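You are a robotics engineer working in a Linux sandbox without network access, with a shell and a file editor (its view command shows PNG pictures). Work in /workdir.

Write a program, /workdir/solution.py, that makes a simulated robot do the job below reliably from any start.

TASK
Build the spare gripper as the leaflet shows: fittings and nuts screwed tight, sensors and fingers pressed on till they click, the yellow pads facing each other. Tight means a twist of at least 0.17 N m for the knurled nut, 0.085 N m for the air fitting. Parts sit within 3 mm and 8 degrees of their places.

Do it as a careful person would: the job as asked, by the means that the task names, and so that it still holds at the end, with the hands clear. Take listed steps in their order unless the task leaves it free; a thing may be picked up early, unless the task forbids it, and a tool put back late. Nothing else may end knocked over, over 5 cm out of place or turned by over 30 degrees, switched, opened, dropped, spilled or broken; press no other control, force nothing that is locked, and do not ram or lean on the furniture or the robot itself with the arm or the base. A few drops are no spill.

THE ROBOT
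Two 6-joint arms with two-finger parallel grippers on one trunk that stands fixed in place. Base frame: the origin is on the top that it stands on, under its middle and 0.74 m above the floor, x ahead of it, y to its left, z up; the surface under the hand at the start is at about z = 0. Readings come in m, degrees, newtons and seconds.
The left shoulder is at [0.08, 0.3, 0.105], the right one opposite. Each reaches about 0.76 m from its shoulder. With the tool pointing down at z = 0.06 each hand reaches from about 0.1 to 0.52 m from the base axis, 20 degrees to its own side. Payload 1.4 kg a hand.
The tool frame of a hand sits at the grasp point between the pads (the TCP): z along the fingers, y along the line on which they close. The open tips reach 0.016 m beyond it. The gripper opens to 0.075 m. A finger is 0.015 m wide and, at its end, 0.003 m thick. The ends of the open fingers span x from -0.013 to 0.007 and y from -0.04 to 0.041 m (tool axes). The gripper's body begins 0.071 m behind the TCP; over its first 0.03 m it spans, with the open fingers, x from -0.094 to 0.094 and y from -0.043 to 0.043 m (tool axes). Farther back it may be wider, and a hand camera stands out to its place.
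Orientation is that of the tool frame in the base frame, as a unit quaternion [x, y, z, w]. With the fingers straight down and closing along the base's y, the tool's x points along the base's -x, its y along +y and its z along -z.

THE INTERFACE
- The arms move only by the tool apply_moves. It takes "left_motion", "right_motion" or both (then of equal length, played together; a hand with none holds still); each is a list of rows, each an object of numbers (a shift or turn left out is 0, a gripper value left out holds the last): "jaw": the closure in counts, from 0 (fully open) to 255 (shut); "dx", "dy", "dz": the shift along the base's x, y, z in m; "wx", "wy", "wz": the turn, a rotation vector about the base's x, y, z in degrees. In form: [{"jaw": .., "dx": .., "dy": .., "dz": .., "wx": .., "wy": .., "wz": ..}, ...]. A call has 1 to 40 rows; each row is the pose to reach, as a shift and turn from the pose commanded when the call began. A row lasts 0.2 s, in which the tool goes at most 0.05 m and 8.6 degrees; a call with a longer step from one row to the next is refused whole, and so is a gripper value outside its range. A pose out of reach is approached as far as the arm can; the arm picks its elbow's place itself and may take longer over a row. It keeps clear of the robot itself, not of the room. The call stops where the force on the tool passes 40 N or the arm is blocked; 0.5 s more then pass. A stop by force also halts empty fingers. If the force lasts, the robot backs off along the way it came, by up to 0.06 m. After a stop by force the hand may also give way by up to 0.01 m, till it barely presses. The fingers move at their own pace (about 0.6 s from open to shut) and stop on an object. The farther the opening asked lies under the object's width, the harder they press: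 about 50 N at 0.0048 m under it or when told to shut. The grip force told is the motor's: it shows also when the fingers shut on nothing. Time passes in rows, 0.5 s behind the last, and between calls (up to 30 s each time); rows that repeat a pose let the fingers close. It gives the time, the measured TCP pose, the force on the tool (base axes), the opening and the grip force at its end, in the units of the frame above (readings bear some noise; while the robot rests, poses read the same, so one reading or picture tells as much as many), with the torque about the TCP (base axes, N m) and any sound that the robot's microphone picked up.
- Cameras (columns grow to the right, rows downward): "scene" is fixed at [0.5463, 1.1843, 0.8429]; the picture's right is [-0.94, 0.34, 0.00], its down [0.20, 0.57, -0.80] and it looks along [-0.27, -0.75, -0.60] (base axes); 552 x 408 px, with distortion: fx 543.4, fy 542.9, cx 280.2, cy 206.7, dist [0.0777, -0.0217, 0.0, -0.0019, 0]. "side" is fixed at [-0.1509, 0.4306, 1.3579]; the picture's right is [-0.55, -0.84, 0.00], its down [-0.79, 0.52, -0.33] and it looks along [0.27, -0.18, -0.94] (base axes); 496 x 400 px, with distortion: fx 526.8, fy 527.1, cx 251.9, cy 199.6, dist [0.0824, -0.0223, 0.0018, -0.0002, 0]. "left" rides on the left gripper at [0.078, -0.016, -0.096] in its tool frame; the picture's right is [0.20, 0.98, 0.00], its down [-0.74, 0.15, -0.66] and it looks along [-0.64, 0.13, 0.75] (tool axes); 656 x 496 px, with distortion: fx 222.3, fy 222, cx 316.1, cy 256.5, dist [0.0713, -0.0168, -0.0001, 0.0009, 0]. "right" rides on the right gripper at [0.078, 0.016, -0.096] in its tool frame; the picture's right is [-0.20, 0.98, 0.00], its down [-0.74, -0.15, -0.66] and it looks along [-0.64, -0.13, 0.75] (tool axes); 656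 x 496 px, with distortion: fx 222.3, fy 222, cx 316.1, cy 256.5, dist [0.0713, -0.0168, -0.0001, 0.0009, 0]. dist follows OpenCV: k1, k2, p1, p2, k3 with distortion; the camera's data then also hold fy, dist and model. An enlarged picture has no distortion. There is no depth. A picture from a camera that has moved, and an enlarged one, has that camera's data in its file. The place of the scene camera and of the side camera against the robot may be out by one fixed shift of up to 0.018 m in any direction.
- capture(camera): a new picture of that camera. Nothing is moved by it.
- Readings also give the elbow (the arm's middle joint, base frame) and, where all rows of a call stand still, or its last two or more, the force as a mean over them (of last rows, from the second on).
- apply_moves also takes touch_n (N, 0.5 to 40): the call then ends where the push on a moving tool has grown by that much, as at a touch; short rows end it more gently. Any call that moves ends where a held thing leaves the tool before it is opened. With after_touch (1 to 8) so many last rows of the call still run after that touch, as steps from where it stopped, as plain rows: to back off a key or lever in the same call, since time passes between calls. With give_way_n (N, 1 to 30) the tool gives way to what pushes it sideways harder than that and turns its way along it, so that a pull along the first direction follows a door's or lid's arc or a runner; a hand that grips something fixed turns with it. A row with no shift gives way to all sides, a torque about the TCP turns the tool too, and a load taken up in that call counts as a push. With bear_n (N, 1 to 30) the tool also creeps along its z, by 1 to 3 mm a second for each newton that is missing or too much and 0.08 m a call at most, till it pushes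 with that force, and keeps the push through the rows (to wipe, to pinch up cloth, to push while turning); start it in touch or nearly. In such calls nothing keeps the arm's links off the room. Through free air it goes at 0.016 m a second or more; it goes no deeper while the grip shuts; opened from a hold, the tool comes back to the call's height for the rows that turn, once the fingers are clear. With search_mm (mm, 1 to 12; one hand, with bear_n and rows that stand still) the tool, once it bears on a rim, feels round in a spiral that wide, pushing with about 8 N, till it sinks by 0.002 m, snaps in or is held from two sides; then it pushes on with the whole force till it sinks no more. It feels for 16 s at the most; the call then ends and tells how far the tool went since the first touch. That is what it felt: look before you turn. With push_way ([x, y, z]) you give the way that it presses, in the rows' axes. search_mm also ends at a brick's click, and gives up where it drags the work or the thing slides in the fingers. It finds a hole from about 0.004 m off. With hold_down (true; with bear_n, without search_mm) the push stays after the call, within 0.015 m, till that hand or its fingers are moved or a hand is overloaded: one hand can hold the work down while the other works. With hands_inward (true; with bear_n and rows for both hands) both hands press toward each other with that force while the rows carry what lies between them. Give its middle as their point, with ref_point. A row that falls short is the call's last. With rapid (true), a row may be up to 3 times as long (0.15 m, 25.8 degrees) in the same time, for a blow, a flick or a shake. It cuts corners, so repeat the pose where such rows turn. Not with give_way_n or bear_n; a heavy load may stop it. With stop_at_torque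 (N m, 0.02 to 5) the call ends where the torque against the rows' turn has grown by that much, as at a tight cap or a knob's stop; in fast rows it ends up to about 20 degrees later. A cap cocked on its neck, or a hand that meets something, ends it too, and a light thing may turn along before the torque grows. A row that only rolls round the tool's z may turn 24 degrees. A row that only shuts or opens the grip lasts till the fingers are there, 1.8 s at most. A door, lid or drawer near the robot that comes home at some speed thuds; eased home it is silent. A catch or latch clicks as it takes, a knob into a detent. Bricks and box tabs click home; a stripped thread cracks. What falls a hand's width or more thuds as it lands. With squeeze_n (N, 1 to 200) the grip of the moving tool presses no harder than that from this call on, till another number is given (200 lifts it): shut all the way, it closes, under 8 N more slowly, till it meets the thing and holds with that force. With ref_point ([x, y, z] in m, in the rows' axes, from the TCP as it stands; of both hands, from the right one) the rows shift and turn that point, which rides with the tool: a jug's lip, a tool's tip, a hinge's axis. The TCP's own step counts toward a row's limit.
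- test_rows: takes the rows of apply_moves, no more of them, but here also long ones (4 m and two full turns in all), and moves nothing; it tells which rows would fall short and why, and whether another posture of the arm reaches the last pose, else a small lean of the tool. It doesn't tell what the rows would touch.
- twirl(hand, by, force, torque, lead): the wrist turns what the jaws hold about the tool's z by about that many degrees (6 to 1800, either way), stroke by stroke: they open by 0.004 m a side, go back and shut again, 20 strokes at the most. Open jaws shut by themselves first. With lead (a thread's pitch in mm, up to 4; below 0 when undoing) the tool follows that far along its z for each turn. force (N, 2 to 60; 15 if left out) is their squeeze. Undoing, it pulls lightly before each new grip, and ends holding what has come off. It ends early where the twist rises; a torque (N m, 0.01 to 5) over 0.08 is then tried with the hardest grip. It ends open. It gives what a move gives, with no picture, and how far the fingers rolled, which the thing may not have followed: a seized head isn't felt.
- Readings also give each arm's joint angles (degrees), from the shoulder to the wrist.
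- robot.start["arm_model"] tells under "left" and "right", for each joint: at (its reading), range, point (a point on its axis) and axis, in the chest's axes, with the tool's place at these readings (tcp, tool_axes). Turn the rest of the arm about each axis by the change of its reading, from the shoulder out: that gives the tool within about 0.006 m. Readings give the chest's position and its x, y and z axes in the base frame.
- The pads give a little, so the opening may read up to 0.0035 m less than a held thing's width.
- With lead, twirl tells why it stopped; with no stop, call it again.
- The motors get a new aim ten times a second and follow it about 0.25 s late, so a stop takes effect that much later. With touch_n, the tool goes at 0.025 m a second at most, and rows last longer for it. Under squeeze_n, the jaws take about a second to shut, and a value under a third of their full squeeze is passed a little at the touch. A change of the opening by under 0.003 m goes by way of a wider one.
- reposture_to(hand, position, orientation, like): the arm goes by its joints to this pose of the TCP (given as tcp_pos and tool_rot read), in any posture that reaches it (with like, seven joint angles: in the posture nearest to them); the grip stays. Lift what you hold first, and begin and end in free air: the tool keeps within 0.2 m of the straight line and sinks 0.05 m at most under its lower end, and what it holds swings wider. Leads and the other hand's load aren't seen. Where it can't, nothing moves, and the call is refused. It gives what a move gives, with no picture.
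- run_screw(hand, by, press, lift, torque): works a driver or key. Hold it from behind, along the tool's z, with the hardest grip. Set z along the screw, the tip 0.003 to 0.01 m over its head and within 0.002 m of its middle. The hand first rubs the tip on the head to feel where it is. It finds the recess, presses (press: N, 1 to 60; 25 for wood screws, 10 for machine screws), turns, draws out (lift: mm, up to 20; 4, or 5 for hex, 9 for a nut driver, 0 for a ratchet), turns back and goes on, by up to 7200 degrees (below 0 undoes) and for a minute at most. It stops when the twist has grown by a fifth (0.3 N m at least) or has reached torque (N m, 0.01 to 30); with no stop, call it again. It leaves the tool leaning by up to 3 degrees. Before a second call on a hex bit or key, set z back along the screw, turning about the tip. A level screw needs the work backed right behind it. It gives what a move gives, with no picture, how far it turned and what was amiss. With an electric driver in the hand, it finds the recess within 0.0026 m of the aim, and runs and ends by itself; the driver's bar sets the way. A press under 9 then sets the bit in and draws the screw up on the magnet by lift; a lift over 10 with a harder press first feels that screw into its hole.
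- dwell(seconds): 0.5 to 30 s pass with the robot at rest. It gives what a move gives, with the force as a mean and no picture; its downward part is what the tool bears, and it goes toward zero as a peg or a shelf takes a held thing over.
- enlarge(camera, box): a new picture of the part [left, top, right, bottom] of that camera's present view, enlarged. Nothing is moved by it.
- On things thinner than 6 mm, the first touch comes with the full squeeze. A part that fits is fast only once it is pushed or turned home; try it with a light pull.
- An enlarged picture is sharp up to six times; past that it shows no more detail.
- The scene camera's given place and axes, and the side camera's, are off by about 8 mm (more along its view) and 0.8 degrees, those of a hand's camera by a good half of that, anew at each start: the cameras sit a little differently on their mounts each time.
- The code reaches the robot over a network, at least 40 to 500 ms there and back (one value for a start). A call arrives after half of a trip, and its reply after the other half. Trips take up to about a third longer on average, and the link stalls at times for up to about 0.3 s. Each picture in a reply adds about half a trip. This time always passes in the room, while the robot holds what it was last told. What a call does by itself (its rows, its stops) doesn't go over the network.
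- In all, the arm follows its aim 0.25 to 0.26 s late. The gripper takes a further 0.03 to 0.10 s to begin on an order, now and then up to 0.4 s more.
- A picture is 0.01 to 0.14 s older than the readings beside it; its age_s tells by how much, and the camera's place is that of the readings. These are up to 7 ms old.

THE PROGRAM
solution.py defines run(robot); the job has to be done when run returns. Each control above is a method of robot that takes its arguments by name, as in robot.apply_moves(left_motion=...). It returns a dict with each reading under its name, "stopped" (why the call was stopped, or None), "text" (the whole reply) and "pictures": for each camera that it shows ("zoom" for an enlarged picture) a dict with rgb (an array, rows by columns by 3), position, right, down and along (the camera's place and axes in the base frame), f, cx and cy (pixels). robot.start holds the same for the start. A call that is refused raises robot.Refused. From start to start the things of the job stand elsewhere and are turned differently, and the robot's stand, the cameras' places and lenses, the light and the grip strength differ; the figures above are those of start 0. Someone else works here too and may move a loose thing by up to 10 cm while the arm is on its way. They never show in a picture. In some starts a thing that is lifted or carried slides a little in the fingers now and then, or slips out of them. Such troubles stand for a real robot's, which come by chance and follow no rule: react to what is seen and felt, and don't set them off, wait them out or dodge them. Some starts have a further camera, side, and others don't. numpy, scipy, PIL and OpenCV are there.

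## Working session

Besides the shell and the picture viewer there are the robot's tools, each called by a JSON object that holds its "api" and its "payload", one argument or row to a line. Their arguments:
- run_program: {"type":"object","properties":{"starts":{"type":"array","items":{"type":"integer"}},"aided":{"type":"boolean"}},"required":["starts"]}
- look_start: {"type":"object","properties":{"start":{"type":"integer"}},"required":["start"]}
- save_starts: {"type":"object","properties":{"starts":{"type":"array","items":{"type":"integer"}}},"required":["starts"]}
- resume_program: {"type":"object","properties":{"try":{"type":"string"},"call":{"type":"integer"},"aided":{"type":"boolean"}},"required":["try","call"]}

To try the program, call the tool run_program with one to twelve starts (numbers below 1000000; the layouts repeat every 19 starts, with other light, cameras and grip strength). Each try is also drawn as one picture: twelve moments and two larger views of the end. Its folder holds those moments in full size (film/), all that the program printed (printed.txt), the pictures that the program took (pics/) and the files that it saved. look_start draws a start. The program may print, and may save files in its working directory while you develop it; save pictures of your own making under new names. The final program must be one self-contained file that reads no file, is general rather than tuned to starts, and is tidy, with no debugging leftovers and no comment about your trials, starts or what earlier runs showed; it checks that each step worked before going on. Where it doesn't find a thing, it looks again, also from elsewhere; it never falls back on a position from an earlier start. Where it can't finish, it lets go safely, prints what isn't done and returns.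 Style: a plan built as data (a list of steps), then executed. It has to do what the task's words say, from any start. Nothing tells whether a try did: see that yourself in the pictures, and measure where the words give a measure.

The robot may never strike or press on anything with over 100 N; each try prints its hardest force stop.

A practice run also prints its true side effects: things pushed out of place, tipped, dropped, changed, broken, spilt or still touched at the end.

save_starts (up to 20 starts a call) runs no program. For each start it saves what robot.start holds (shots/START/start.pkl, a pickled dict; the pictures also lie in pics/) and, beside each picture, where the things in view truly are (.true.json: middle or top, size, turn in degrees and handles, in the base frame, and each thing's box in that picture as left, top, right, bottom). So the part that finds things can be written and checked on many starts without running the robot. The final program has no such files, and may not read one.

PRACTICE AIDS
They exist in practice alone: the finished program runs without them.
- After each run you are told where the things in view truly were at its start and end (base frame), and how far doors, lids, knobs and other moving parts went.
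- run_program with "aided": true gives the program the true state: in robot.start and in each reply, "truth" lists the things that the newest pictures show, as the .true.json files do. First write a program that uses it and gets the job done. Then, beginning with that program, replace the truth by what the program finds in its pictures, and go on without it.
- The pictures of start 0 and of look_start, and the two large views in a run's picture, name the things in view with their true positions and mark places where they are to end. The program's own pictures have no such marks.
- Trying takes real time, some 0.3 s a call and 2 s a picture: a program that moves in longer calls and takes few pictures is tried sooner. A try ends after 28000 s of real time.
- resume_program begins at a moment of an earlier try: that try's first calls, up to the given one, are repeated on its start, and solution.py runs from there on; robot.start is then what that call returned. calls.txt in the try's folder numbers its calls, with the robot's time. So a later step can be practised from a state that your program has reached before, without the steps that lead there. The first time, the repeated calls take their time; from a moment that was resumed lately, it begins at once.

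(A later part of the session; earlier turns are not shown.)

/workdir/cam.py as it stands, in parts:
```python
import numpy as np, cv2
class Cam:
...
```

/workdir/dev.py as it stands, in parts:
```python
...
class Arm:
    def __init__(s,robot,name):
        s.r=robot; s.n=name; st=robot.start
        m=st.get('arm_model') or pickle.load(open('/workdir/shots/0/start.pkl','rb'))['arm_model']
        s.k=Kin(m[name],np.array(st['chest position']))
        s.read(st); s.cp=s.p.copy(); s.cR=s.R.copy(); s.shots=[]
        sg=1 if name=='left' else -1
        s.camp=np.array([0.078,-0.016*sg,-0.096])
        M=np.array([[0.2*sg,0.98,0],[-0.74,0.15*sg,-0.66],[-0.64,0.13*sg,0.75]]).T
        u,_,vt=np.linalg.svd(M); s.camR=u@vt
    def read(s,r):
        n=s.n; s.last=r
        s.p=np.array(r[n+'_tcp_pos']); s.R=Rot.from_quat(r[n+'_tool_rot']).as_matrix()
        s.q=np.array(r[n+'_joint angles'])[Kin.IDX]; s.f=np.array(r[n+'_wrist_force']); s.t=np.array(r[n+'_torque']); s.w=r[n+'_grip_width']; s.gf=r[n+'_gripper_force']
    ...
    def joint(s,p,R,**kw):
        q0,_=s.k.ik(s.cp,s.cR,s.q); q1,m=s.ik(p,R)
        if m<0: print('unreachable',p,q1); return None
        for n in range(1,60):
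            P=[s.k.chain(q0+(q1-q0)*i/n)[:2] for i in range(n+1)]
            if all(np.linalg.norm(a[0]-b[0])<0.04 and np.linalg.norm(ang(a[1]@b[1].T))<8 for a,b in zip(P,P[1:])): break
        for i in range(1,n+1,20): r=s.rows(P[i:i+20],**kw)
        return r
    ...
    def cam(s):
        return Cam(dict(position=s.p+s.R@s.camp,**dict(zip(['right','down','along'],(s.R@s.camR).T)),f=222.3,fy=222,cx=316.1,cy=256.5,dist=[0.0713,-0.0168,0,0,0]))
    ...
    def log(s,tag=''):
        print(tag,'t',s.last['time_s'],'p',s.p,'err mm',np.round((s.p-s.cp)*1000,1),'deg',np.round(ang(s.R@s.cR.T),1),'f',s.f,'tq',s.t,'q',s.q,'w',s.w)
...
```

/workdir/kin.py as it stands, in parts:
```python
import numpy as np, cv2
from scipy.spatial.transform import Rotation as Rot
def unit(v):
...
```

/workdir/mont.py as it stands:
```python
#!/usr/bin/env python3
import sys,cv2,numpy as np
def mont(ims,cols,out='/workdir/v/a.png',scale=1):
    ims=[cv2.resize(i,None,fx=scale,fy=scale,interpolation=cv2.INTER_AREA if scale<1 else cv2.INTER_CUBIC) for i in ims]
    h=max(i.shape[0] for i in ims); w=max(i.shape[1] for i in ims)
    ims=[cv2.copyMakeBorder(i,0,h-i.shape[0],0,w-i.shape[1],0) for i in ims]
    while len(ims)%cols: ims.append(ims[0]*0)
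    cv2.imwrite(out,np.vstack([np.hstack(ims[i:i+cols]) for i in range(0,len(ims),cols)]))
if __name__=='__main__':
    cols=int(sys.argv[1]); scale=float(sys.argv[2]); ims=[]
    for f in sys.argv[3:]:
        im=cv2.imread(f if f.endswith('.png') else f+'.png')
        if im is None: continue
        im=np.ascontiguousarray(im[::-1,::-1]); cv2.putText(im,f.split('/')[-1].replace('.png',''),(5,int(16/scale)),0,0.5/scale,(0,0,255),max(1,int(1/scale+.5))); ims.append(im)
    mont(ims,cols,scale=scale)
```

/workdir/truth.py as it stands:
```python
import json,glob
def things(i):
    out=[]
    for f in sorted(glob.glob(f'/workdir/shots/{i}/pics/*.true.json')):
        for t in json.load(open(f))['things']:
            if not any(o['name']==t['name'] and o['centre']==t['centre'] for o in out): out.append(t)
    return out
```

{"api": "run_program", "payload": {
  "starts": [2],
  "aided": true
}}

```text
start 2: the program ran to its end; ended at 215 s after 238 calls; force stops 0; side effects: none; picture: runs/006_start2/film.png
truly, at the start (base frame, m): gripper housing middle [0.276, 0.004, 0.03], turned 73.0 degrees; pinion middle [0.405, -0.069, 0.013], turned 113.0 degrees; gripper cover middle [0.405, 0.227, 0.016], turned -85.0 degrees; toothed jaw middle [0.197, 0.245, 0.018], turned 4.0 degrees; dowel pin middle [0.174, -0.221, 0.014], turned -32.0 degrees; toothed jaw middle [0.457, 0.39, 0.018], turned 141.0 degrees; dowel pin middle [0.363, -0.371, 0.014], turned 20.0 degrees; gripper finger middle [0.239, 0.156, 0.034], turned 162.0 degrees; knurled nut middle [0.307, -0.135, 0.009], turned 35.0 degrees; air fitting middle [0.304, -0.191, 0.018], turned 103.0 degrees; jaw sensor middle [0.263, -0.267, 0.024], turned -92.0 degrees; gripper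 finger middle [0.304, 0.294, 0.034], turned -160.0 degrees; knurled nut middle [0.587, -0.25, 0.009], turned -50.0 degrees; air fitting middle [0.195, -0.32, 0.018], turned 110.0 degrees; jaw sensor middle [0.311, -0.308, 0.024], turned -47.0 degrees; pin holder middle [0.4, -0.304, 0.013], turned -110.0 degrees
truly, at the end (base frame, m): gripper housing middle [0.276, 0.004, 0.03], turned 73.0 degrees; pinion middle [0.405, -0.069, 0.013], turned 113.0 degrees; gripper cover middle [0.405, 0.227, 0.016], turned -85.0 degrees; toothed jaw middle [0.197, 0.245, 0.018], turned 4.0 degrees; dowel pin middle [0.174, -0.221, 0.014], turned -32.0 degrees; toothed jaw middle [0.457, 0.39, 0.018], turned 141.0 degrees; dowel pin middle [0.363, -0.371, 0.014], turned 20.0 degrees; gripper finger middle [0.239, 0.156, 0.034], turned 162.0 degrees; knurled nut middle [0.307, -0.135, 0.009], turned 35.0 degrees; air fitting middle [0.304, -0.191, 0.018], turned 103.0 degrees; jaw sensor middle [0.263, -0.267, 0.024], turned -92.0 degrees; gripper finger middle [0.304, 0.294, 0.034], turned -160.0 degrees; knurled nut middle [0.587, -0.25, 0.009], turned -50.0 degrees; air fitting middle [0.195, -0.32, 0.018], turned 110.0 degrees; jaw sensor middle [0.311, -0.308, 0.024], turned -47.0 degrees; pin holder middle [0.4, -0.304, 0.013], turned -110.0 degrees
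0 [(-2, -2.15), (-1.5, -1.86), (-1, -1.08), (-0.5, -0.6), (0, -0.1), (0.5, 0.31), (1, 0.72), (1.5, 1.25), (2, 1.75), (1.75, 1.72), (1.5, 1.41), (1.25, 1.25), (1, 0.85), (0.75, 0.37), (0.5, 0.49), (0, 0.13), (-0.5, -0.44), (-1, -1.06), (0, -0.32)]
1 [(-2, -1.8), (-1.5, -1.77), (-1, -1.19), (-0.5, -0.89), (0, -0.34), (0.5, -0.06), (1, 0.41), (1.5, 1.1), (2, 1.57), (1.75, 1.57), (1.5, 1.62), (1.25, 1.31), (1, 1.2), (0.75, 0.99), (0.5, 0.99), (0, -0.21), (-0.5, -0.28), (-1, -0.63), (0, -0.53)]
2 [(-2, -1.42), (-1.5, -1.21), (-1, -0.79), (-0.5, -0.27), (0, 0.1), (0.5, 0.66), (1, 0.98), (1.5, 1.17), (2, 2.14), (1.75, 2.03), (1.5, 1.64), (1.25, 1.3), (1, 1.07), (0.75, 0.66), (0.5, 0.06), (0, 0.05), (-0.5, -0.26), (-1, -1.06), (0, -0.39)]
3 [(-2, -1.27), (-1.5, -1.26), (-1, -0.78), (-0.5, -0.32), (0, 0.11), (0.5, 0.47), (1, 0.71), (1.5, 1.29), (2, 1.69), (1.75, 1.72), (1.5, 1.56), (1.25, 1.08), (1, 1.23), (0.75, 0.66), (0.5, 0.67), (0, 0.12), (-0.5, -0.55), (-1, -0.91), (0, -0.34)]
4 [(-2, -1.83), (-1.5, -1.72), (-1, -1.26), (-0.5, -0.69), (0, -0.46), (0.5, -0.0), (1, 0.46), (1.5, 0.92), (2, 1.49), (1.75, 1.49), (1.5, 1.38), (1.25, 1.37), (1, 0.92), (0.75, 0.92), (0.5, 0.57), (0, 0.11), (-0.5, -0.34), (-1, -0.69), (0, -0.11)]
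5 [(-2, -1.76), (-1.5, -1.68), (-1, -1.6), (-0.5, -1.26), (0, -0.57), (0.5, -0.14), (1, 0.21), (1.5, 0.98), (2, 1.39), (1.75, 1.49), (1.5, 1.48), (1.25, 1.25), (1, 1.18), (0.75, 1.0), (0.5, 0.92), (0, 0.23), (-0.5, -0.43), (-1, -1.0), (0, -0.47)]
```

```bash
cd /workdir/runs/006_start2; ../../mont.py 2 0.8 above0 above1
```

```text
(no output)
```

View /workdir/v/a.png

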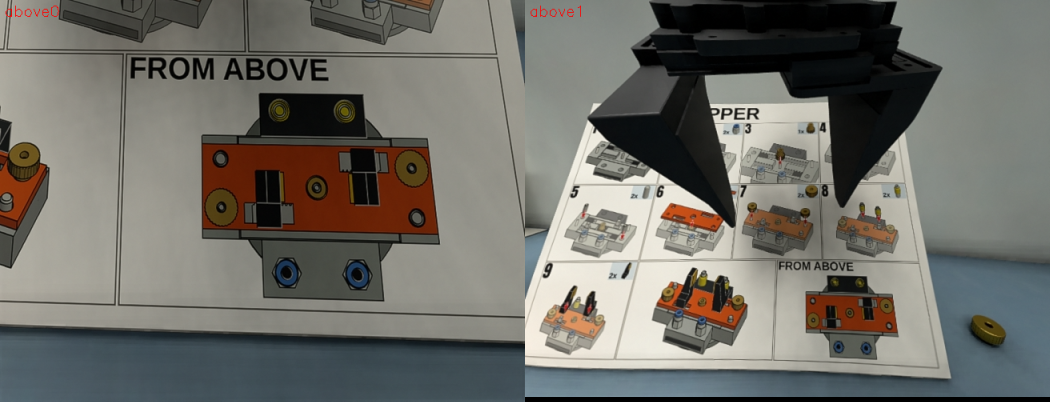

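```bash
cd /workdir
cat > geo.py <<'E'
import cv2
import numpy as np

X, Y, Z = np.eye(3)


def unit(v):
    return np.asarray(v, float) / max(np.linalg.norm(v), 1e-12)


def turn(vector):
    """Rotation matrix of a rotation vector in degrees."""
    return cv2.Rodrigues(np.radians(np.asarray(vector, float)))[0]


def angles(rot):
    """Rotation vector in degrees of a rotation matrix."""
    return np.degrees(Rotation.from_matrix(rot[:3, :3]).as_rotvec())


def pose(place=(0, 0, 0), rot=np.eye(3)):
    out = np.eye(4)
    out[:3, :3], out[:3, 3] = rot, place
    return out


def flat(x, y, z=0.0, yaw=0.0):
    return pose((x, y, z), turn(Z * yaw))


def inv(t):
    return pose(-t[:3, :3].T @ t[:3, 3], t[:3, :3].T)


def carry(t, points):
    return np.asarray(points, float) @ t[:3, :3].T + t[:3, 3]


def nudge(t, step):
    """The pose shifted by step[:3] and turned about its own origin by step[3:], in outer axes."""
    return pose(t[:3, 3] + step[:3], turn(step[3:]) @ t[:3, :3])


def gap(a, b):
    """The step that nudges pose b onto pose a."""
    return np.r_[a[:3, 3] - b[:3, 3], angles(a[:3, :3] @ b[:3, :3].T)]


def wrap(angle, period=360):
    return (angle + period / 2) % period - period / 2


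def yaw_of(t):
    return np.degrees(np.arctan2(t[1, 0] - t[0, 1], t[0, 0] + t[1, 1]))


def squared(matrix):
    u, _, vt = np.linalg.svd(matrix)
    return u @ vt
E
sed -i 's/^import numpy as np$/import numpy as np\nfrom scipy.spatial.transform import Rotation/' geo.py
cat > vis.py <<'E'
from geo import *


class View:
    """A picture with its camera: pose (camera to world), pinhole and distortion."""

    def __init__(self, picture):
        self.rgb = picture.get("rgb")
        axes = np.array([picture["right"], picture["down"], picture["along"]], float).T
        self.pose = pose(np.array(picture["position"]) * 1000, squared(axes))
        self.focal = np.array([picture["f"], picture.get("fy", picture["f"])])
        self.centre = np.array([picture["cx"], picture["cy"]])
        self.dist = np.array(picture.get("dist", np.zeros(5)), float)
        self._tones = {}

    def project(self, points):
        local = (np.asarray(points, float) - self.pose[:3, 3]) @ self.pose[:3, :3]
        xy = local[..., :2] / np.maximum(local[..., 2:], 1.0)
        r2 = np.minimum((xy ** 2).sum(-1, keepdims=True), 3.5)
        return xy * (1 + self.dist[0] * r2 + self.dist[1] * r2 ** 2) * self.focal + self.centre

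    def ray(self, pixels):
        seen = xy = (np.asarray(pixels, float) - self.centre) / self.focal
        for _ in range(6):
            r2 = np.minimum((xy ** 2).sum(-1, keepdims=True), 3.5)
            xy = seen / (1 + self.dist[0] * r2 + self.dist[1] * r2 ** 2)
        return np.concatenate([xy, np.ones_like(xy[..., :1])], -1) @ self.pose[:3, :3].T

    def hit(self, pixels, height=0.0):
        ray = self.ray(pixels)
        return self.pose[:3, 3] + ray * (height - self.pose[2, 3]) / np.minimum(ray[..., 2:], -1e-3)

    def inside(self, pixels, margin=3):
        rows, columns = self.rgb.shape[:2]
        return ((pixels >= margin) & (pixels < (columns - margin, rows - margin))).all(-1)

    def scale(self, point):
        """Pixels per mm at a point."""
        return self.focal[0] / ((point - self.pose[:3, 3]) @ self.pose[:3, 2])

    def tones(self, blur=1.0):
        """Log colours, so that contrast doesn't depend on the light."""
        if blur not in self._tones:
            smooth = cv2.GaussianBlur(self.rgb.astype(np.float32), (0, 0), blur)
            self._tones[blur] = np.log(smooth + 0.3 * np.median(self.rgb) + 5).astype(np.float32)
        return self._tones[blur]


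def sample(image, pixels):
    pixels = np.asarray(pixels, np.float32)
    return cv2.remap(image, pixels[..., 0], pixels[..., 1], cv2.INTER_LINEAR, borderMode=cv2.BORDER_REPLICATE)


class Shape:
    """A part as the camera sees it: edges, round walls and convex solids that hide what is behind."""

    def __init__(self, step=1.5):
        self.step = step
        self.points, self.tangents = np.zeros((0, 3)), np.zeros((0, 3))
        self.walls, self.solids = [], []

    def edge(self, points, tangents):
        self.points = np.r_[self.points, points]
        self.tangents = np.r_[self.tangents, np.broadcast_to(tangents, np.shape(points))]
        return self

    def line(self, a, b):
        a, b = np.array(a, float), np.array(b, float)
        count = max(2, int(np.linalg.norm(b - a) / self.step + 0.37))
        return self.edge(a + np.outer((np.arange(count) + 0.5) / count, b - a), unit(b - a))

    def loop(self, corners):
        for a, b in zip(corners, np.roll(corners, 1, 0)):
            self.line(a, b)
        return self

    def ring(self, radius, z, x=0.0, y=0.0):
        phi = np.linspace(0, 2 * np.pi, max(32, int(2 * np.pi * radius / self.step + 0.37)), endpoint=False)
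        c, s = np.cos(phi), np.sin(phi)
        return self.edge(np.c_[x + radius * c, y + radius * s, z + 0 * c], np.c_[-s, c, 0 * c])

    def solid(self, corners):
        hull = ConvexHull(corners)
        self.solids.append((np.array(corners, float), np.unique(hull.equations.round(6), axis=0)))
        return self

    def block(self, x0, x1, y0, y1, z0, z1, edges=""):
        """A box; edges tells which of its top, bottom and side edges show."""
        plan = [(x0, y0), (x1, y0), (x1, y1), (x0, y1)]
        top, bottom = ([(x, y, z) for x, y in plan] for z in (z1, z0))
        if "t" in edges:
            self.loop(top)
        if "b" in edges:
            self.loop(bottom)
        if "s" in edges:
            for a, b in zip(top, bottom):
                self.line(a, b)
        return self.solid(top + bottom)

    def barrel(self, radius, z0, z1, x=0.0, y=0.0, edges="s"):
        """An upright cylinder; edges as for a block."""
        if "t" in edges:
            self.ring(radius, z1, x, y)
        if "b" in edges:
            self.ring(radius, z0, x, y)
        if "s" in edges:
            count = max(2, int((z1 - z0) / self.step + 0.37))
            self.walls += [(x, y, z0 + (z1 - z0) * (i + 0.5) / count, radius) for i in range(count)]
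        phi = np.linspace(0, 2 * np.pi, 16, endpoint=False)
        return self.solid([(x + radius * np.cos(p), y + radius * np.sin(p), z) for p in phi for z in (z0, z1)])

    def outline(self, eye):
        """All edge points and tangents, with those of the round walls as seen from eye."""
        if not self.walls:
            return self.points, self.tangents
        walls = np.array(self.walls)
        away = eye[:2] - walls[:, :2]
        bearing = np.arctan2(away[:, 1], away[:, 0])
        spread = np.arccos(np.clip(walls[:, 3] / np.linalg.norm(away, axis=1), 0, 1))
        rims = [walls[:, :3] + walls[:, 3:] * np.c_[np.cos(phi), np.sin(phi), 0 * phi]
                for phi in (bearing - spread, bearing + spread)]
        return np.vstack([self.points] + rims), np.r_[self.tangents, np.tile(Z, (2 * len(walls), 1))]

    def hides(self, eye, points, grow=-0.25):
        """Which of the points lie behind or in a solid, each grown by so much."""
        hidden = np.zeros(len(points), bool)
        for _, planes in self.solids:
            room = -(planes[:, :3] @ eye + planes[:, 3] - grow)
            rate = (points - eye) @ planes[:, :3].T
            reach = room / np.where(np.abs(rate) < 1e-9, 1e-9, rate)
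            enter = np.where(rate < 0, reach, 0).max(1)
            leave = np.where(rate >= 0, reach, 1).min(1)
            hidden |= enter < np.minimum(leave, 1)
        return hidden


class Edges:
    """The edges of a shape at a pose in one view, with the contrast found across each."""

    def __init__(self, view, shape, at, reach, screens=(), blur=1.0):
        eye = view.pose[:3, 3]
        local_eye = carry(inv(at), eye)
        points, tangents = shape.outline(local_eye)
        world = carry(at, points)
        pixels = view.project(world)
        along = view.project(carry(at, points + 0.1 * tangents)) - pixels
        length = np.linalg.norm(along, axis=1)
        keep = view.inside(pixels) & (length > 0.02 * view.scale(at[:3, 3]))
        keep[keep] = ~shape.hides(local_eye, points[keep])
        for other, where, grow in screens:
            back = inv(where)
            keep[keep] = ~other.hides(carry(back, eye), carry(back, world[keep]), grow)
        self.view, self.keep, self.points, self.pixels = view, keep, points[keep], pixels[keep]
        along = along[keep] / length[keep, None]
        self.normals = along[:, ::-1] * (1, -1)
        self.offsets = np.arange(-reach, reach + 0.01, 0.5 * blur)
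        self.contrast = np.zeros((len(along), len(self.offsets)))
        if len(along):
            steps = np.arange(-2, len(self.offsets) + 2) * 0.5 * blur - reach
            across = self.pixels[:, None] + steps[:, None] * self.normals[:, None]
            tones = sum(sample(view.tones(blur), across + k * blur * along[:, None]) for k in (-1.5, 0, 1.5)) / 3
            rise = np.sqrt(((tones[:, 3:] - tones[:, :-3]) ** 2).mean(-1))
            rise = (rise[:, 1:] + rise[:, :-1]) / 2
            self.peaks(rise)

    def peaks(self, rise):
        """Keeps the local maxima of the contrast, placed to a fraction of a step."""
        left, mid, right = rise[:, :-2], rise[:, 1:-1], rise[:, 2:]
        top = (mid > left) & (mid >= right)
        shift = 0.5 * (right - left) / np.maximum(2 * mid - left - right, 1e-6)
        self.spots = self.offsets[1:-1] + np.where(top, shift, 0) * (self.offsets[1] - self.offsets[0])
        self.contrast = np.where(top, mid ** 2 / (mid ** 2 + 0.05 ** 2), 0)

    def offset(self, at):
        return ((self.view.project(carry(at, self.points)) - self.pixels) * self.normals).sum(1)

    def pull(self, now, width):
        """Where the picture's edges draw each point, and how firmly."""
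        weight = self.contrast * np.exp(-0.5 * ((self.spots - now[:, None]) / width) ** 2)
        total = weight.sum(1)
        return (weight * self.spots).sum(1) / (total + 1e-9), total / (total + 0.3)

    def support(self, at, width=1.2):
        """For each point, how well a clear edge lies on it (0 to 1)."""
        return (self.contrast * np.exp(-0.5 * ((self.spots - self.offset(at)[:, None]) / width) ** 2)).max(1)


def fit(view, shape, start, spread, reach=4.0, screens=(), prior=None):
    """The pose near start whose edges match the picture, with its share of matched edges and its certainty.

    spread holds the expected error of the prior pose (mm and degrees, world axes); reach is the search width in mm.
    """
    prior = start if prior is None else prior
    stiffness = np.diag(1 / np.asarray(spread, float) ** 2)
    at, width = start, max(reach * view.scale(start[:3, 3]) / 2, 1.5)
    while True:
        edges = Edges(view, shape, at, 3 * width + 2, screens, blur=2.0 if width > 8 else 1.0)
        if len(edges.points) < 10:
            return at, 0.0, stiffness
        base = edges.offset(at)
        slopes = np.array([edges.offset(nudge(at, 0.01 * e)) - base for e in np.eye(6)]).T / 0.01
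        step, start_gap = np.zeros(6), gap(at, prior)
        for narrow in np.geomspace(1, 0.5, 6):
            now = slopes @ step
            goal, weight = edges.pull(now, max(width * narrow, 1.0))
            weight = weight / (max(width * narrow, 1.0) ** 2 + 1)
            certainty = slopes.T @ (slopes * weight[:, None]) + stiffness
            step += np.linalg.solve(certainty, slopes.T @ (weight * (goal - now)) - stiffness @ (start_gap + step))
        at = nudge(at, step)
        if width <= 1.5:
            return at, float(edges.support(at).mean()), certainty
        width = max(width / 2, 1.5)
E
sed -i 's/^from scipy.spatial.transform/from scipy.spatial import ConvexHull\nfrom scipy.spatial.transform/' geo.py
cat > tools.py <<'E'
import pickle,glob,time
from vis import *
from mont import mont
np.set_printoptions(precision=2,suppress=True,linewidth=200)
def load(f):
    p=pickle.load(open(f if f.endswith('.pkl') else f+'.pkl','rb')); v=View(p); v.meta=p; return v
def draw(view,items,screens=(),scale=1,gamma=0.7,im=None):
    if im is None:
        im=(255*(view.rgb[:,:,::-1]/255.)**gamma).astype(np.uint8); im=cv2.resize(im,None,fx=scale,fy=scale,interpolation=cv2.INTER_CUBIC)
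    for sh,at in items:
        e=Edges(view,sh,at,4,screens)
        if len(e.points)==0: continue
        for p,s in zip(e.pixels,e.support(at)):
            u,v=((p+0.5)*scale-0.5).round().astype(int); im[max(v,0):v+2,max(u,0):u+2]=(0,255,0) if s>0.4 else (0,0,255)
    return im
def flip(im): return np.ascontiguousarray(im[::-1,::-1])
def refine(make,P,free,views,poses,spread,screens=None,iters=(3,2,1.5,1,1),fixpose=False):
    """joint fit of dimensions P[free] and per-view poses"""
    P=dict(P); poses=list(poses); pri=list(poses); P0=dict(P)
    for w in iters:
        sh=make(P); alts=[make({**P,k:P[k]+1e-3}) for k in free]; n=len(free)
        H=np.zeros((n+6*len(views),)*2); g=np.zeros(len(H))
        for i,(v,at) in enumerate(zip(views,poses)):
            e=Edges(v,sh,at,3*w+2,screens[i] if screens else ()); eye=carry(inv(at),v.pose[:3,3]); base=e.offset(at)
            J=np.zeros((len(base),len(H)))
            for j,a in enumerate(alts):
                pts=a.outline(eye)[0]
                if len(pts)==len(e.keep): J[:,j]=((v.project(carry(at,pts[e.keep]))-e.pixels)*e.normals).sum(1)/1e-3
            J[:,n+6*i:n+6*i+6]=np.array([e.offset(nudge(at,0.01*d))-base for d in np.eye(6)]).T/0.01
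            goal,wt=e.pull(base,w); wt=wt/(w*w+1); H+=J.T@(J*wt[:,None]); g+=J.T@(wt*goal)
            S=np.diag(1/np.array(spread,float)**2); H[n+6*i:n+6*i+6,n+6*i:n+6*i+6]+=S; g[n+6*i:n+6*i+6]-=S@gap(at,pri[i])
        H[:n,:n]+=np.eye(n)*0.5; g[:n]-=0.5*np.array([P[k]-P0[k] for k in free])
        d=np.linalg.solve(H,g)
        for j,k in enumerate(free): P[k]+=d[j]
        poses=[nudge(at,d[n+6*i:n+6*i+6]) for i,at in enumerate(poses)]
    sd=np.sqrt(np.diag(np.linalg.inv(H)))
    print(' '.join(f'{k}={P[k]:.2f}±{sd[j]:.2f}' for j,k in enumerate(free)))
    return P,poses
E
cat > fh.py <<'E'
from tools import *
P=dict(L=85,W=33.7,zb=-27.5,xi=58,yw=24.5,yr=9.5,xr=14.5,xs=38.5,dx=71.4,dy=18,dr=5.35,sx=71.4,sy=14,sr=3,sh=22,fx=25,fy=-54,fr=6,bx=25,by=52,br=6.2,gx=41.5,gy=-69.3,gz=-0.1,kx=40,ky=64,kz=0.1,zf=-12,ar=2.9,ah=7,zs=0.1,zr=0.1)
def make(P):
    globals().update({'_'+k:v for k,v in P.items()})
    s=Shape(2.5)
    s.block(-_L,_L,-_W,_W,_zb,_zf)
    s.loop([(-_L,-_W,0),(_L,-_W,0),(_L,_W,0),(-_L,_W,0)]); s.loop([(-_L,-_W,_zb),(_L,-_W,_zb),(_L,_W,_zb),(-_L,_W,_zb)])
    for k in (1,-1):
        s.block(k*_xi,k*_L,-_W,_W,_zf,0); s.block(-_xi,_xi,k*_yw,k*_W,_zf,0); s.block(k*_xr,k*_xi,-_yr,_yr,_zf,_zr)
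        s.block(k*_xs,k*_xi,-k*_yr,-k*_yw,_zf,_zs,'t'); s.line((k*_xi,-_W,0),(k*_xi,_W,0))
        s.line((-_xi,k*_yw,0),(_xi,k*_yw,0))
        s.line((k*_xr,-_yr,_zr),(k*_xr,_yr,_zr)); s.line((k*_xr,k*_yr,_zr),(k*_xi,k*_yr,_zr))
        for j in (1,-1): s.line((k*_L,j*_W,0),(k*_L,j*_W,_zb))
        s.ring(_dr,0,k*_dx,-k*_dy); s.ring(_fr,_gz,k*_fx,_fy); s.ring(_br,_kz,k*_bx,_by)
        s.barrel(_sr,0,_sh,k*_sx,k*_sy,'st')
    s.barrel(_ar,_zf,_ah,edges='s')
    s.block(-_gx,_gx,_gy,-_W,_zb,_gz,'tsb'); s.block(-_kx,_kx,_W,_ky,_zb,_kz,'tsb')
    return s
if __name__=='__main__':
    files=sorted(glob.glob('runs/006_start2/cal_*.pkl')); views=[load(f) for f in files]
    H0=flat(276,4,38,73)@flat(0,2.5); sh=make(P); out=[]
    for f,v in zip(files,views):
        t=time.time(); best=max((fit(v,sh,nudge(H0,np.r_[d,0,0,0]),[15,15,15,4,4,4],reach=8) for d in [(0,0,0),(0,0,-8),(6,0,-4),(-6,0,-4),(0,6,-4),(0,-6,-4)]),key=lambda r:r[1]); out.append(best)
        print(f[-12:-4],gap(best[0],H0),round(best[1],2),round(time.time()-t,2))
    pickle.dump(out,open('fh.pkl','wb'))
    mont([flip(draw(views[i],[(sh,out[i][0])])) for i in (0,10,30,45)],2)
E
python3 fh.py
```

```text
l_left00 [ -6.58 -12.43  -8.32  -1.28   1.61  -0.77] 0.61 1.04
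l_left01 [ -2.2  -11.47  -7.37  -0.66   0.92  -0.66] 0.64 1.04
l_left02 [ 3.2  -9.93 -6.92 -0.87  0.88 -0.55] 0.65 1.13
l_left03 [ 7.27 -7.66 -6.57 -0.7   0.38 -0.49] 0.68 1.43
l_left04 [ 8.94 -5.21 -5.46 -0.45  0.48 -0.69] 0.65 1.44
l_left05 [ 5.57 -5.32 -6.54 -1.04  0.64 -0.6 ] 0.67 1.19
l_left06 [ 2.83 -6.6   0.06 -2.89  2.17 -3.22] 0.38 1.17
l_left07 [ 6.57 -5.75 -7.98 -0.33  0.73 -0.97] 0.68 0.98
l_left08 [10.49 -7.81 -5.31 -0.6   0.46 -0.7 ] 0.63 0.91
l_left09 [ 6.83 -6.94 -5.52 -0.79  0.4  -0.81] 0.64 1.05
l_left10 [ 6.32  4.73 -6.78 -0.38  0.73 -0.49] 0.61 1.22
l_left11 [ 7.36 -5.56 -7.32 -0.89  0.46 -1.02] 0.64 1.24
l_left12 [ 7.45 -3.03 -7.13 -0.47  0.51 -0.58] 0.67 1.17
l_left13 [ 8.11  1.52 -7.15 -0.2   0.55 -0.83] 0.63 1.05
l_left14 [ 6.26  4.53 -8.04 -0.11  0.78 -0.65] 0.63 1.05
l_left15 [ 7.66 -8.87 -4.56 -1.06  0.11 -0.83] 0.65 0.83
l_left16 [ 7.07  0.59 -6.91 -0.35  0.6  -0.81] 0.64 1.02
l_left17 [ 6.06 -0.25 -8.9  -0.21  0.46 -0.58] 0.66 1.3
l_left18 [ 7.57 -1.47 -7.65 -0.64  0.57 -0.99] 0.65 1.27
l_left19 [ 5.98 -5.89 -5.97 -0.94  0.25 -0.65] 0.62 1.21
l_left20 [ 8.07  4.85 -4.94 -0.08  0.66 -0.73] 0.65 1.29
l_left21 [ 0.27  7.51 -6.5  -1.03  1.42 -0.71] 0.62 1.15
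l_left22 [ 3.75  4.09 -7.75 -0.45  0.92 -0.64] 0.64 1.07
l_left23 [ 4.61  6.93 -6.84 -0.34  0.96 -0.67] 0.63 1.24
l_left24 [ 2.63  6.61 -8.77  0.04  0.79 -0.73] 0.62 1.02
l_left25 [ 6.03  3.64 -7.47 -0.    0.8  -0.93] 0.64 0.9
l_left26 [-0.03  7.2  -7.16 -0.29  2.31 -0.52] 0.69 0.63
l_left27 [ 4.26  8.79 -6.98  0.19  1.1  -0.68] 0.66 0.96
_right00 [-1.84  4.34  3.34 -0.34  1.18  1.58] 0.62 1.06
_right01 [ 2.07  2.87  4.16 -0.55  0.58  1.66] 0.65 1.1
_right02 [ 0.58  3.61  2.47 -0.49  1.14  1.91] 0.61 1.06
_right03 [-1.31  3.36  5.91 -0.43  0.86  1.73] 0.63 0.97
_right04 [-2.97  3.7   3.82 -0.38  0.97  1.8 ] 0.61 1.1
_right05 [-6.6   1.36  4.22 -0.55  1.57  1.76] 0.6 1.03
_right06 [-5.44 -7.09  6.09 -0.05  2.19  1.86] 0.59 1.06
_right07 [-0.73 -0.    4.41 -0.92  0.36  1.44] 0.6 1.12
_right08 [-5.49  3.35 -0.07 -0.52  1.05  1.63] 0.66 1.42
_right09 [-7.92  0.03  4.89 -0.11  1.8   1.66] 0.57 1.33
_right10 [-7.72 -2.51 -4.34  1.59 -5.54  1.58] 0.43 1.08
_right11 [-2.38 -1.97  4.3  -0.29  0.83  1.59] 0.64 1.39
_right12 [-5.71 -0.73  4.12 -0.26  1.27  1.64] 0.58 1.31
_right13 [-6.63 -3.81  3.63 -0.52  1.25  1.84] 0.59 1.27
_right14 [-2.01 -0.3   7.91  0.43  0.99  1.66] 0.62 1.24
_right15 [-1.08  1.21  7.92  0.18  0.93  1.56] 0.61 1.31
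_right16 [-5.9  -1.68  4.12 -0.27  1.07  1.8 ] 0.61 1.39
_right17 [-6.53 -8.59  2.44 -0.52  1.39  1.74] 0.64 1.16
_right18 [-5.35 -9.51  3.45 -0.    1.89  1.78] 0.69 1.25
_right19 [-1.42 -9.87  3.2  -0.5   1.21  1.54] 0.62 1.26
_right20 [-8.38 -9.65  2.26 -0.15  1.09  1.76] 0.59 1.39
_right21 [  1.4  -11.08   6.11  -0.68   1.61   1.76] 0.66 1.37
_right22 [-6.31 -5.48  6.98 -0.06  1.57  1.46] 0.68 1.36
_right23 [-6.43 -9.24  0.79  0.24  1.22  1.55] 0.64 1.28
_right24 [  0.03 -13.03   3.69  -0.98   1.39   1.82] 0.65 1.28
_right25 [ -5.79 -11.11   1.07  -0.16   1.85   1.85] 0.68 1.44
_right26 [  0.27 -10.03   3.03  -0.63   1.36   1.7 ] 0.64 1.28
_right27 [  1.97 -14.28   2.43  -0.98   1.76   2.01] 0.75 1.18
```

View /workdir/v/a.png

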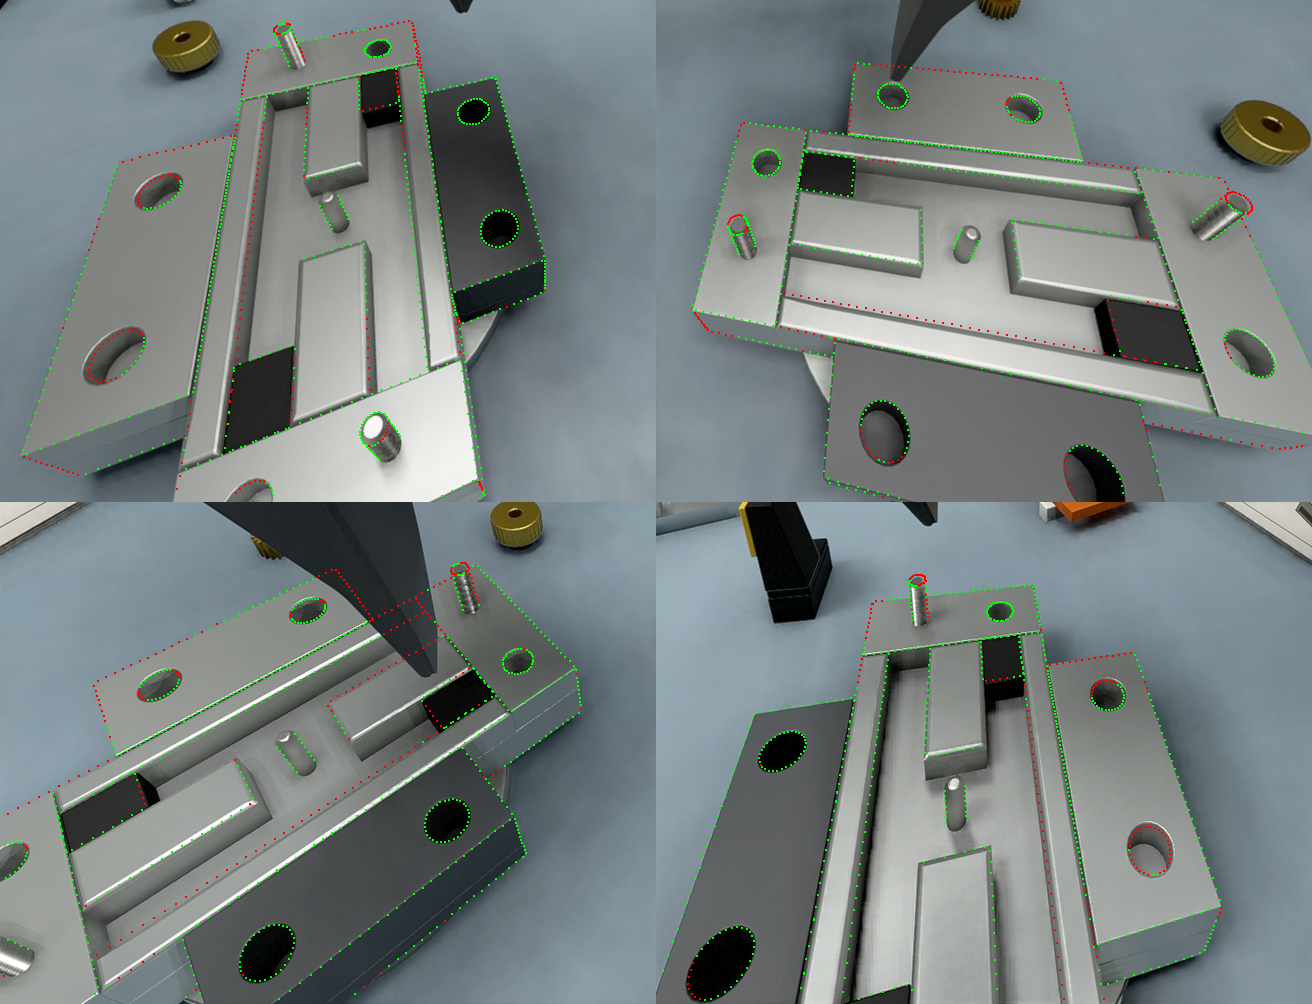

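```bash
cd /workdir; cat > fh2.py <<'E'
from fh import *
files=sorted(glob.glob('runs/006_start2/cal_*.pkl')); out=pickle.load(open('fh.pkl','rb'))
ok=[i for i,o in enumerate(out) if o[1]>0.55]; views=[load(files[i]) for i in ok]
P2,poses=refine(make,P,[k for k in P if k!='L'],views,[out[i][0] for i in ok],[15,15,15,4,4,4],iters=(4,4,3,3,2,1.5,1,1))
pickle.dump((P2,[files[i] for i in ok],poses),open('fh2.pkl','wb'))
E
python3 fh2.py
cat > arm.py <<'E'
from geo import *
DOWN = np.diag([-1.0, 1.0, -1.0])
JOINTS = [0, 1, 3, 4, 5, 6]


class Chain:
    """An arm's kinematics, from the robot's own description."""

    def __init__(self, model, chest):
        self.rest = np.array(model["at"])[JOINTS]
        self.limits = np.array(model["range"])[JOINTS]
        self.points = (np.array(model["point"])[JOINTS] + chest) * 1000
        self.axes = np.array([unit(model["axis"][i]) for i in JOINTS])
        self.tool = pose((np.array(model["tcp"]) + chest) * 1000, squared(np.array(model["tool_axes"]).T))

    def links(self, joints):
        """The tool's pose, and the points and axes of the joints."""
        frame, points, axes = np.eye(4), np.zeros((6, 3)), np.zeros((6, 3))
        for i in range(6):
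            points[i], axes[i] = carry(frame, self.points[i]), frame[:3, :3] @ self.axes[i]
            rot = turn(self.axes[i] * (joints[i] - self.rest[i]))
            frame = frame @ pose(self.points[i] - rot @ self.points[i], rot)
        return frame @ self.tool, points, axes

    def slopes(self, joints):
        """The tool's pose, and its step (mm, degrees) for one degree of each joint."""
        tool, points, axes = self.links(joints)
        return tool, np.r_[np.radians(np.cross(axes, tool[:3, 3] - points)).T, axes.T]
E
cat > cal1.py <<'E'
from tools import *; from arm import *
from scipy.optimize import least_squares
P2,files,poses=pickle.load(open('fh2.pkl','rb'))
st=pickle.load(open('shots/2/start.pkl','rb'))
H0=flat(276,4,38,73)@flat(0,2.5)
D=[]
for f,at in zip(files,poses):
    v=load(f); m=v.meta; k=Chain(st['arm_model'][m['arm']],np.array(st['chest position']))
    tool=pose(m['tcp']*1000,m['toolR']); _,J=k.slopes(m['q']); _,pts,axs=k.links(m['q'])
    # gravity moments: unit masses at elbow, wrist, tool
    cm=[pts[2],pts[3],carry(tool,[-40,0,-110])]; G=np.zeros((6,3))
    for j in range(6):
        for a,c in enumerate(cm):
            if (a==0 and j<2) or (a==1 and j<3) or a==2: G[j,a]=np.cross(c-pts[j],-Z)@axs[j]/300
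    D.append(dict(arm=m['arm'],cam=v.pose,tool=tool,J=J,G=G,rel=inv(at)@v.pose,q=m['q'],mount=inv(tool)@v.pose))
for a in ['left','right']:
    M=np.array([gap(d['mount'],D[0]['mount'] if a=='left' else D[-1]['mount']) for d in D if d['arm']==a]); print(a,'mount sd',M.std(0)); print([d['mount'] for d in D if d['arm']==a][0].round(4).tolist())
for mode in ['off','flex','gain']:
  def res(x,pr=True):
    H=nudge(H0,x[:6]); r=[]
    for d in D:
        y=x[6:36] if d['arm']=='left' else x[36:]
        dq=y[:6].copy()
        if mode!='off': dq+=y[12:18]*(d['G'][:,2]+d['G'][:,1]*y[18]+d['G'][:,0]*y[19])
        if mode=='gain': dq+=y[24:30]*(d['q']-[0,20,90,70,90,0])/100
        tool=nudge(d['tool'],d['J']@dq); cam=tool@nudge(d['mount'],y[6:12])
        e=gap(cam@inv(d['rel']),H); r+=list(e*[1,1,1,2,2,2])
    return np.r_[r,x*0.02,x[:3]*0.5,x[5]] if pr else np.array(r).reshape(-1,6)/[1,1,1,2,2,2]
  s=least_squares(res,np.zeros(66)); x=s.x; r=res(x,False)
  print(mode,'rms',r.std(0),'H',x[:6])
  for y in (x[6:36],x[36:]): print('   off',y[:6],'mount',y[6:12],'flex',y[12:20],'gain',y[24:])
  if mode=='flex': print(r[:27])
E
python3 cal1.py
```

```text
W=33.86±0.01 zb=-27.35±0.04 xi=58.22±0.01 yw=25.17±0.01 yr=9.48±0.01 xr=15.01±0.02 xs=38.35±0.02 dx=71.15±0.02 dy=17.97±0.02 dr=5.31±0.01 sx=71.22±0.02 sy=14.10±0.01 sr=2.71±0.01 sh=21.36±0.02 fx=25.04±0.02 fy=-53.91±0.02 fr=6.56±0.01 bx=25.03±0.01 by=52.21±0.02 br=6.41±0.01 gx=41.90±0.02 gy=-68.86±0.02 gz=0.25±0.02 kx=39.87±0.01 ky=64.04±0.02 kz=0.07±0.02 zf=-12.00±1.41 ar=2.96±0.02 ah=7.00±1.41 zs=-0.42±0.02 zr=-0.39±0.03
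left mount sd [0.47 0.3  0.17 0.08 0.07 0.06]
[[0.2045, -0.7381, -0.643, 77.727], [0.9789, 0.1558, 0.1324, -16.225], [0.0024, -0.6565, 0.7543, -96.0387], [0.0, 0.0, 0.0, 1.0]]
right mount sd [0.27 0.46 0.21 0.11 0.11 0.05]
[[-0.2012, -0.7392, -0.6427, 78.5133], [0.9796, -0.1515, -0.1323, 15.3597], [0.0004, -0.6562, 0.7546, -96.5974], [0.0, 0.0, 0.0, 1.0]]
off rms [0.6  0.45 0.47 0.13 0.18 0.15] H [3.02 2.76 0.26 0.21 1.16 0.78]
   off [-0.4   0.66 -0.25  0.21  0.71 -2.9 ] mount [  2.73 -12.96 -12.14   0.23   0.22  -4.  ] flex [-0.  0. -0. -0.  0.  0. -0.  0.] gain [ 0. -0.  0. -0.  0.  0.]
   off [  0.5    0.76  -0.35  -1.08   0.08 -12.76] mount [-11.07  22.31   2.15   0.4    0.1   14.23] flex [0. 0. 0. 0. 0. 0. 0. 0.] gain [0. 0. 0. 0. 0. 0.]
flex rms [0.56 0.38 0.28 0.11 0.17 0.14] H [ 1.48  2.49 -1.05  0.15  1.25  0.75]
   off [-0.28  0.08 -3.64  0.4   0.57  2.85] mount [ 5.36 -0.56 -9.19  0.15  0.14  1.66] flex [ 0.    0.04  0.51  1.31  3.8  16.13  6.88  5.4 ] gain [ 0. -0.  0. -0.  0. -0.]
   off [  0.62  -1.26  -1.21  -1.14   0.   -10.78] mount [-9.68 18.76  3.5   0.46  0.12 12.37] flex [-0.    0.43  0.31  0.91  2.13  6.36  3.48 -2.86] gain [0. 0. 0. 0. 0. 0.]
[[-1.2  -0.9  -0.09 -0.04 -0.02 -0.18]
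 [ 0.3   0.34  0.09  0.03 -0.07  0.06]
 [ 0.15  0.   -0.21  0.01  0.25  0.1 ]
 [ 0.63  0.53 -0.41  0.02 -0.13  0.23]
 [ 0.84  0.44  0.1  -0.05  0.02  0.1 ]
 [ 0.25 -0.02  0.52 -0.01  0.11  0.03]
 [-0.32  0.05 -0.14  0.07 -0.08 -0.22]
 [ 0.34  0.59 -0.04  0.09  0.03  0.12]
 [-0.63 -0.01  0.22 -0.05  0.14 -0.06]
 [ 0.77  0.32 -0.   -0.03  0.09  0.17]
 [-0.91 -0.88  0.27 -0.15 -0.08 -0.26]
 [ 0.68  0.73  0.32  0.09 -0.13  0.13]
 [-0.57 -0.18 -0.58  0.21 -0.11 -0.11]
 [ 0.9   0.2  -0.02 -0.14 -0.22  0.01]
 [ 0.25  0.18 -0.41  0.12 -0.04  0.03]
 [-0.55 -0.51 -0.1  -0.01 -0.07 -0.08]
 [-0.13 -0.03 -0.08 -0.17 -0.17  0.08]
 [-0.32 -0.34  0.03  0.04 -0.14 -0.2 ]
 [-0.01 -0.23  0.13 -0.11 -0.09 -0.  ]
 [-0.61 -0.7   0.29 -0.23 -0.13 -0.2 ]
 [-0.4   0.2   0.05  0.06  0.21  0.11]
 [ 0.3   0.05  0.16  0.08  0.32  0.08]
 [ 0.78  0.3  -0.02  0.08 -0.15  0.07]
 [-0.11  0.17  0.   -0.07 -0.22 -0.1 ]
 [-0.84 -0.34 -0.4  -0.1  -0.11 -0.27]
 [ 0.45  0.07  0.23 -0.01  0.48  0.26]
 [-0.15  0.33 -0.11 -0.07 -0.13 -0.1 ]]
gain rms [0.53 0.35 0.26 0.1  0.16 0.14] H [1.76 1.46 0.01 0.13 1.27 0.68]
   off [ 0.12  4.5  -5.62  0.78  0.54  1.6 ] mount [ 5.11 -3.24 -9.22  0.17  0.21  0.4 ] flex [ 0.   -0.67  1.29  0.16 15.3   4.33  3.33  1.99] gain [-0.66  6.91  0.07 -0.47  3.1  -0.11]
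   off [  0.5   -3.83   2.43  -0.99   0.01 -11.02] mount [-9.87 19.06  2.61  0.44  0.19 12.59] flex [ 0.    0.99 -0.56 -0.08  9.2   8.26  4.15 -5.12] gain [ 0.02  0.77 -0.29 -1.2   2.2   0.02]
```

```bash
cd /workdir; cat > cal2.py <<'E'
exec(open('cal1.py').read().split("for a in ['left'")[0])
for i,d in enumerate(D): d['s']=np.sign(d['q']-D[i-1]['q'])
for arm in ['left','right']:
 DD=[d for d in D if d['arm']==arm]; M=DD[0]['mount']; 
 M=nudge(M,np.mean([gap(d['mount'],M) for d in DD],0))
 for mode in ['off','flex','flex+back','flex+back+base']:
  sig=np.r_[[1.5,1.5,1.5,1.5,1.5,3],[5,5,5,.5,.5,.5],[1]*6,[.3]*6,[2,2,2,1,1,1],[1,1,.3,.01,.01,.5]]
  def res(x,pr=True):
    H=nudge(H0,x[30:]); r=[]
    for d in DD:
        dq=x[:6].copy()
        if 'flex' in mode: dq+=x[12:18]*(d['G']@[1,.5,1])
        if 'back' in mode: dq+=x[18:24]*d['s']
        tool=nudge(d['cam']@inv(M),d['J']@dq); cam=tool@nudge(M,x[6:12])
        if 'base' in mode: B=flat(60,300 if arm=='left' else -300); cam=nudge(B,x[24:30])@inv(B)@cam
        e=gap(cam@inv(d['rel']),H); r+=list(e*[2,2,2,6,6,6])
    return np.r_[r,x/sig] if pr else np.array(r).reshape(-1,6)/[2,2,2,6,6,6]
  s=least_squares(res,np.zeros(36)); x=s.x; r=res(x,False)
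  print(arm,mode,'rms',r.std(0),'cost',round(s.cost))
  print('   off',x[:6],'mount',x[6:12],'flex',x[12:18],'back',x[18:24],'base',x[24:30])
E
python3 cal2.py
```

```text
left off rms [0.79 0.68 0.73 0.17 0.17 0.17] cost 152
   off [ 0.58 -0.19  0.5  -0.56  1.23  1.1 ] mount [  5.05  -4.79 -10.54   0.11   0.19  -0.  ] flex [-0. -0.  0.  0.  0. -0.] back [-0.  0. -0.  0.  0. -0.] base [ 0.  0.  0.  0. -0. -0.]
left flex rms [0.75 0.65 0.72 0.17 0.17 0.18] cost 147
   off [ 0.57 -0.37  1.22 -0.52  1.22  1.03] mount [ 5.16 -4.8  -9.8   0.12  0.15 -0.  ] flex [-0.    0.06 -0.57  1.3   0.83  0.13] back [-0.  0.  0. -0.  0.  0.] base [ 0.  0. -0. -0. -0. -0.]
left flex+back rms [0.67 0.48 0.68 0.17 0.14 0.11] cost 114
   off [ 0.58  0.07  0.81 -0.51  1.23  1.06] mount [  5.33  -4.75 -10.2    0.11   0.17  -0.  ] flex [-0.    0.02 -0.55  0.92  0.35  0.06] back [-0.14 -0.06  0.   -0.03 -0.07 -0.08] base [ 0.  0. -0.  0. -0. -0.]
left flex+back+base rms [0.43 0.29 0.22 0.1  0.12 0.07] cost 36
   off [ 0.13  0.41 -0.5  -0.28  0.59  1.21] mount [  5.1   -4.2  -10.08   0.15   0.21   0.01] flex [-0.    0.09  0.3   0.67  0.66  0.01] back [-0.15 -0.02 -0.   -0.02 -0.11 -0.08] base [-0.01  1.18 -1.4   0.13 -1.   -0.05]
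right off rms [0.73 0.72 1.17 0.23 0.16 0.18] cost 248
   off [ 0.94  0.39 -0.33 -1.26  0.74  1.33] mount [-3.72 -5.5   4.17  0.5   0.07  0.1 ] flex [-0.  0.  0. -0.  0.  0.] back [ 0.  0. -0. -0.  0.  0.] base [ 0. -0.  0.  0.  0.  0.]
right flex rms [0.7  0.53 1.13 0.23 0.17 0.18] cost 218
   off [ 0.96 -0.5   0.32 -1.49  0.73  1.36] mount [-3.82 -5.45  4.37  0.54  0.08  0.1 ] flex [-0.    0.27 -0.11  1.64  0.31  0.19] back [ 0.  0. -0.  0. -0.  0.] base [ 0. -0.  0.  0. -0.  0.]
right flex+back rms [0.64 0.53 1.07 0.23 0.16 0.14] cost 200
   off [ 0.93 -0.26 -0.08 -1.34  0.72  1.27] mount [-3.79 -5.47  4.78  0.55  0.08  0.08] flex [ 0.    0.22 -0.06  1.68 -0.35  0.15] back [-0.08  0.07  0.06  0.03 -0.09 -0.02] base [-0. -0.  0.  0. -0.  0.]
right flex+back+base rms [0.39 0.33 0.35 0.1  0.13 0.09] cost 46
   off [-0.07  0.87 -0.71 -1.21 -0.05  1.21] mount [-3.97 -5.69  3.71  0.47  0.09  0.18] flex [-0.    0.13  0.25  0.77  0.53  0.02] back [-0.09  0.    0.03 -0.02 -0.1  -0.04] base [-2.95 -1.87 -1.82 -0.   -1.36  0.23]
```

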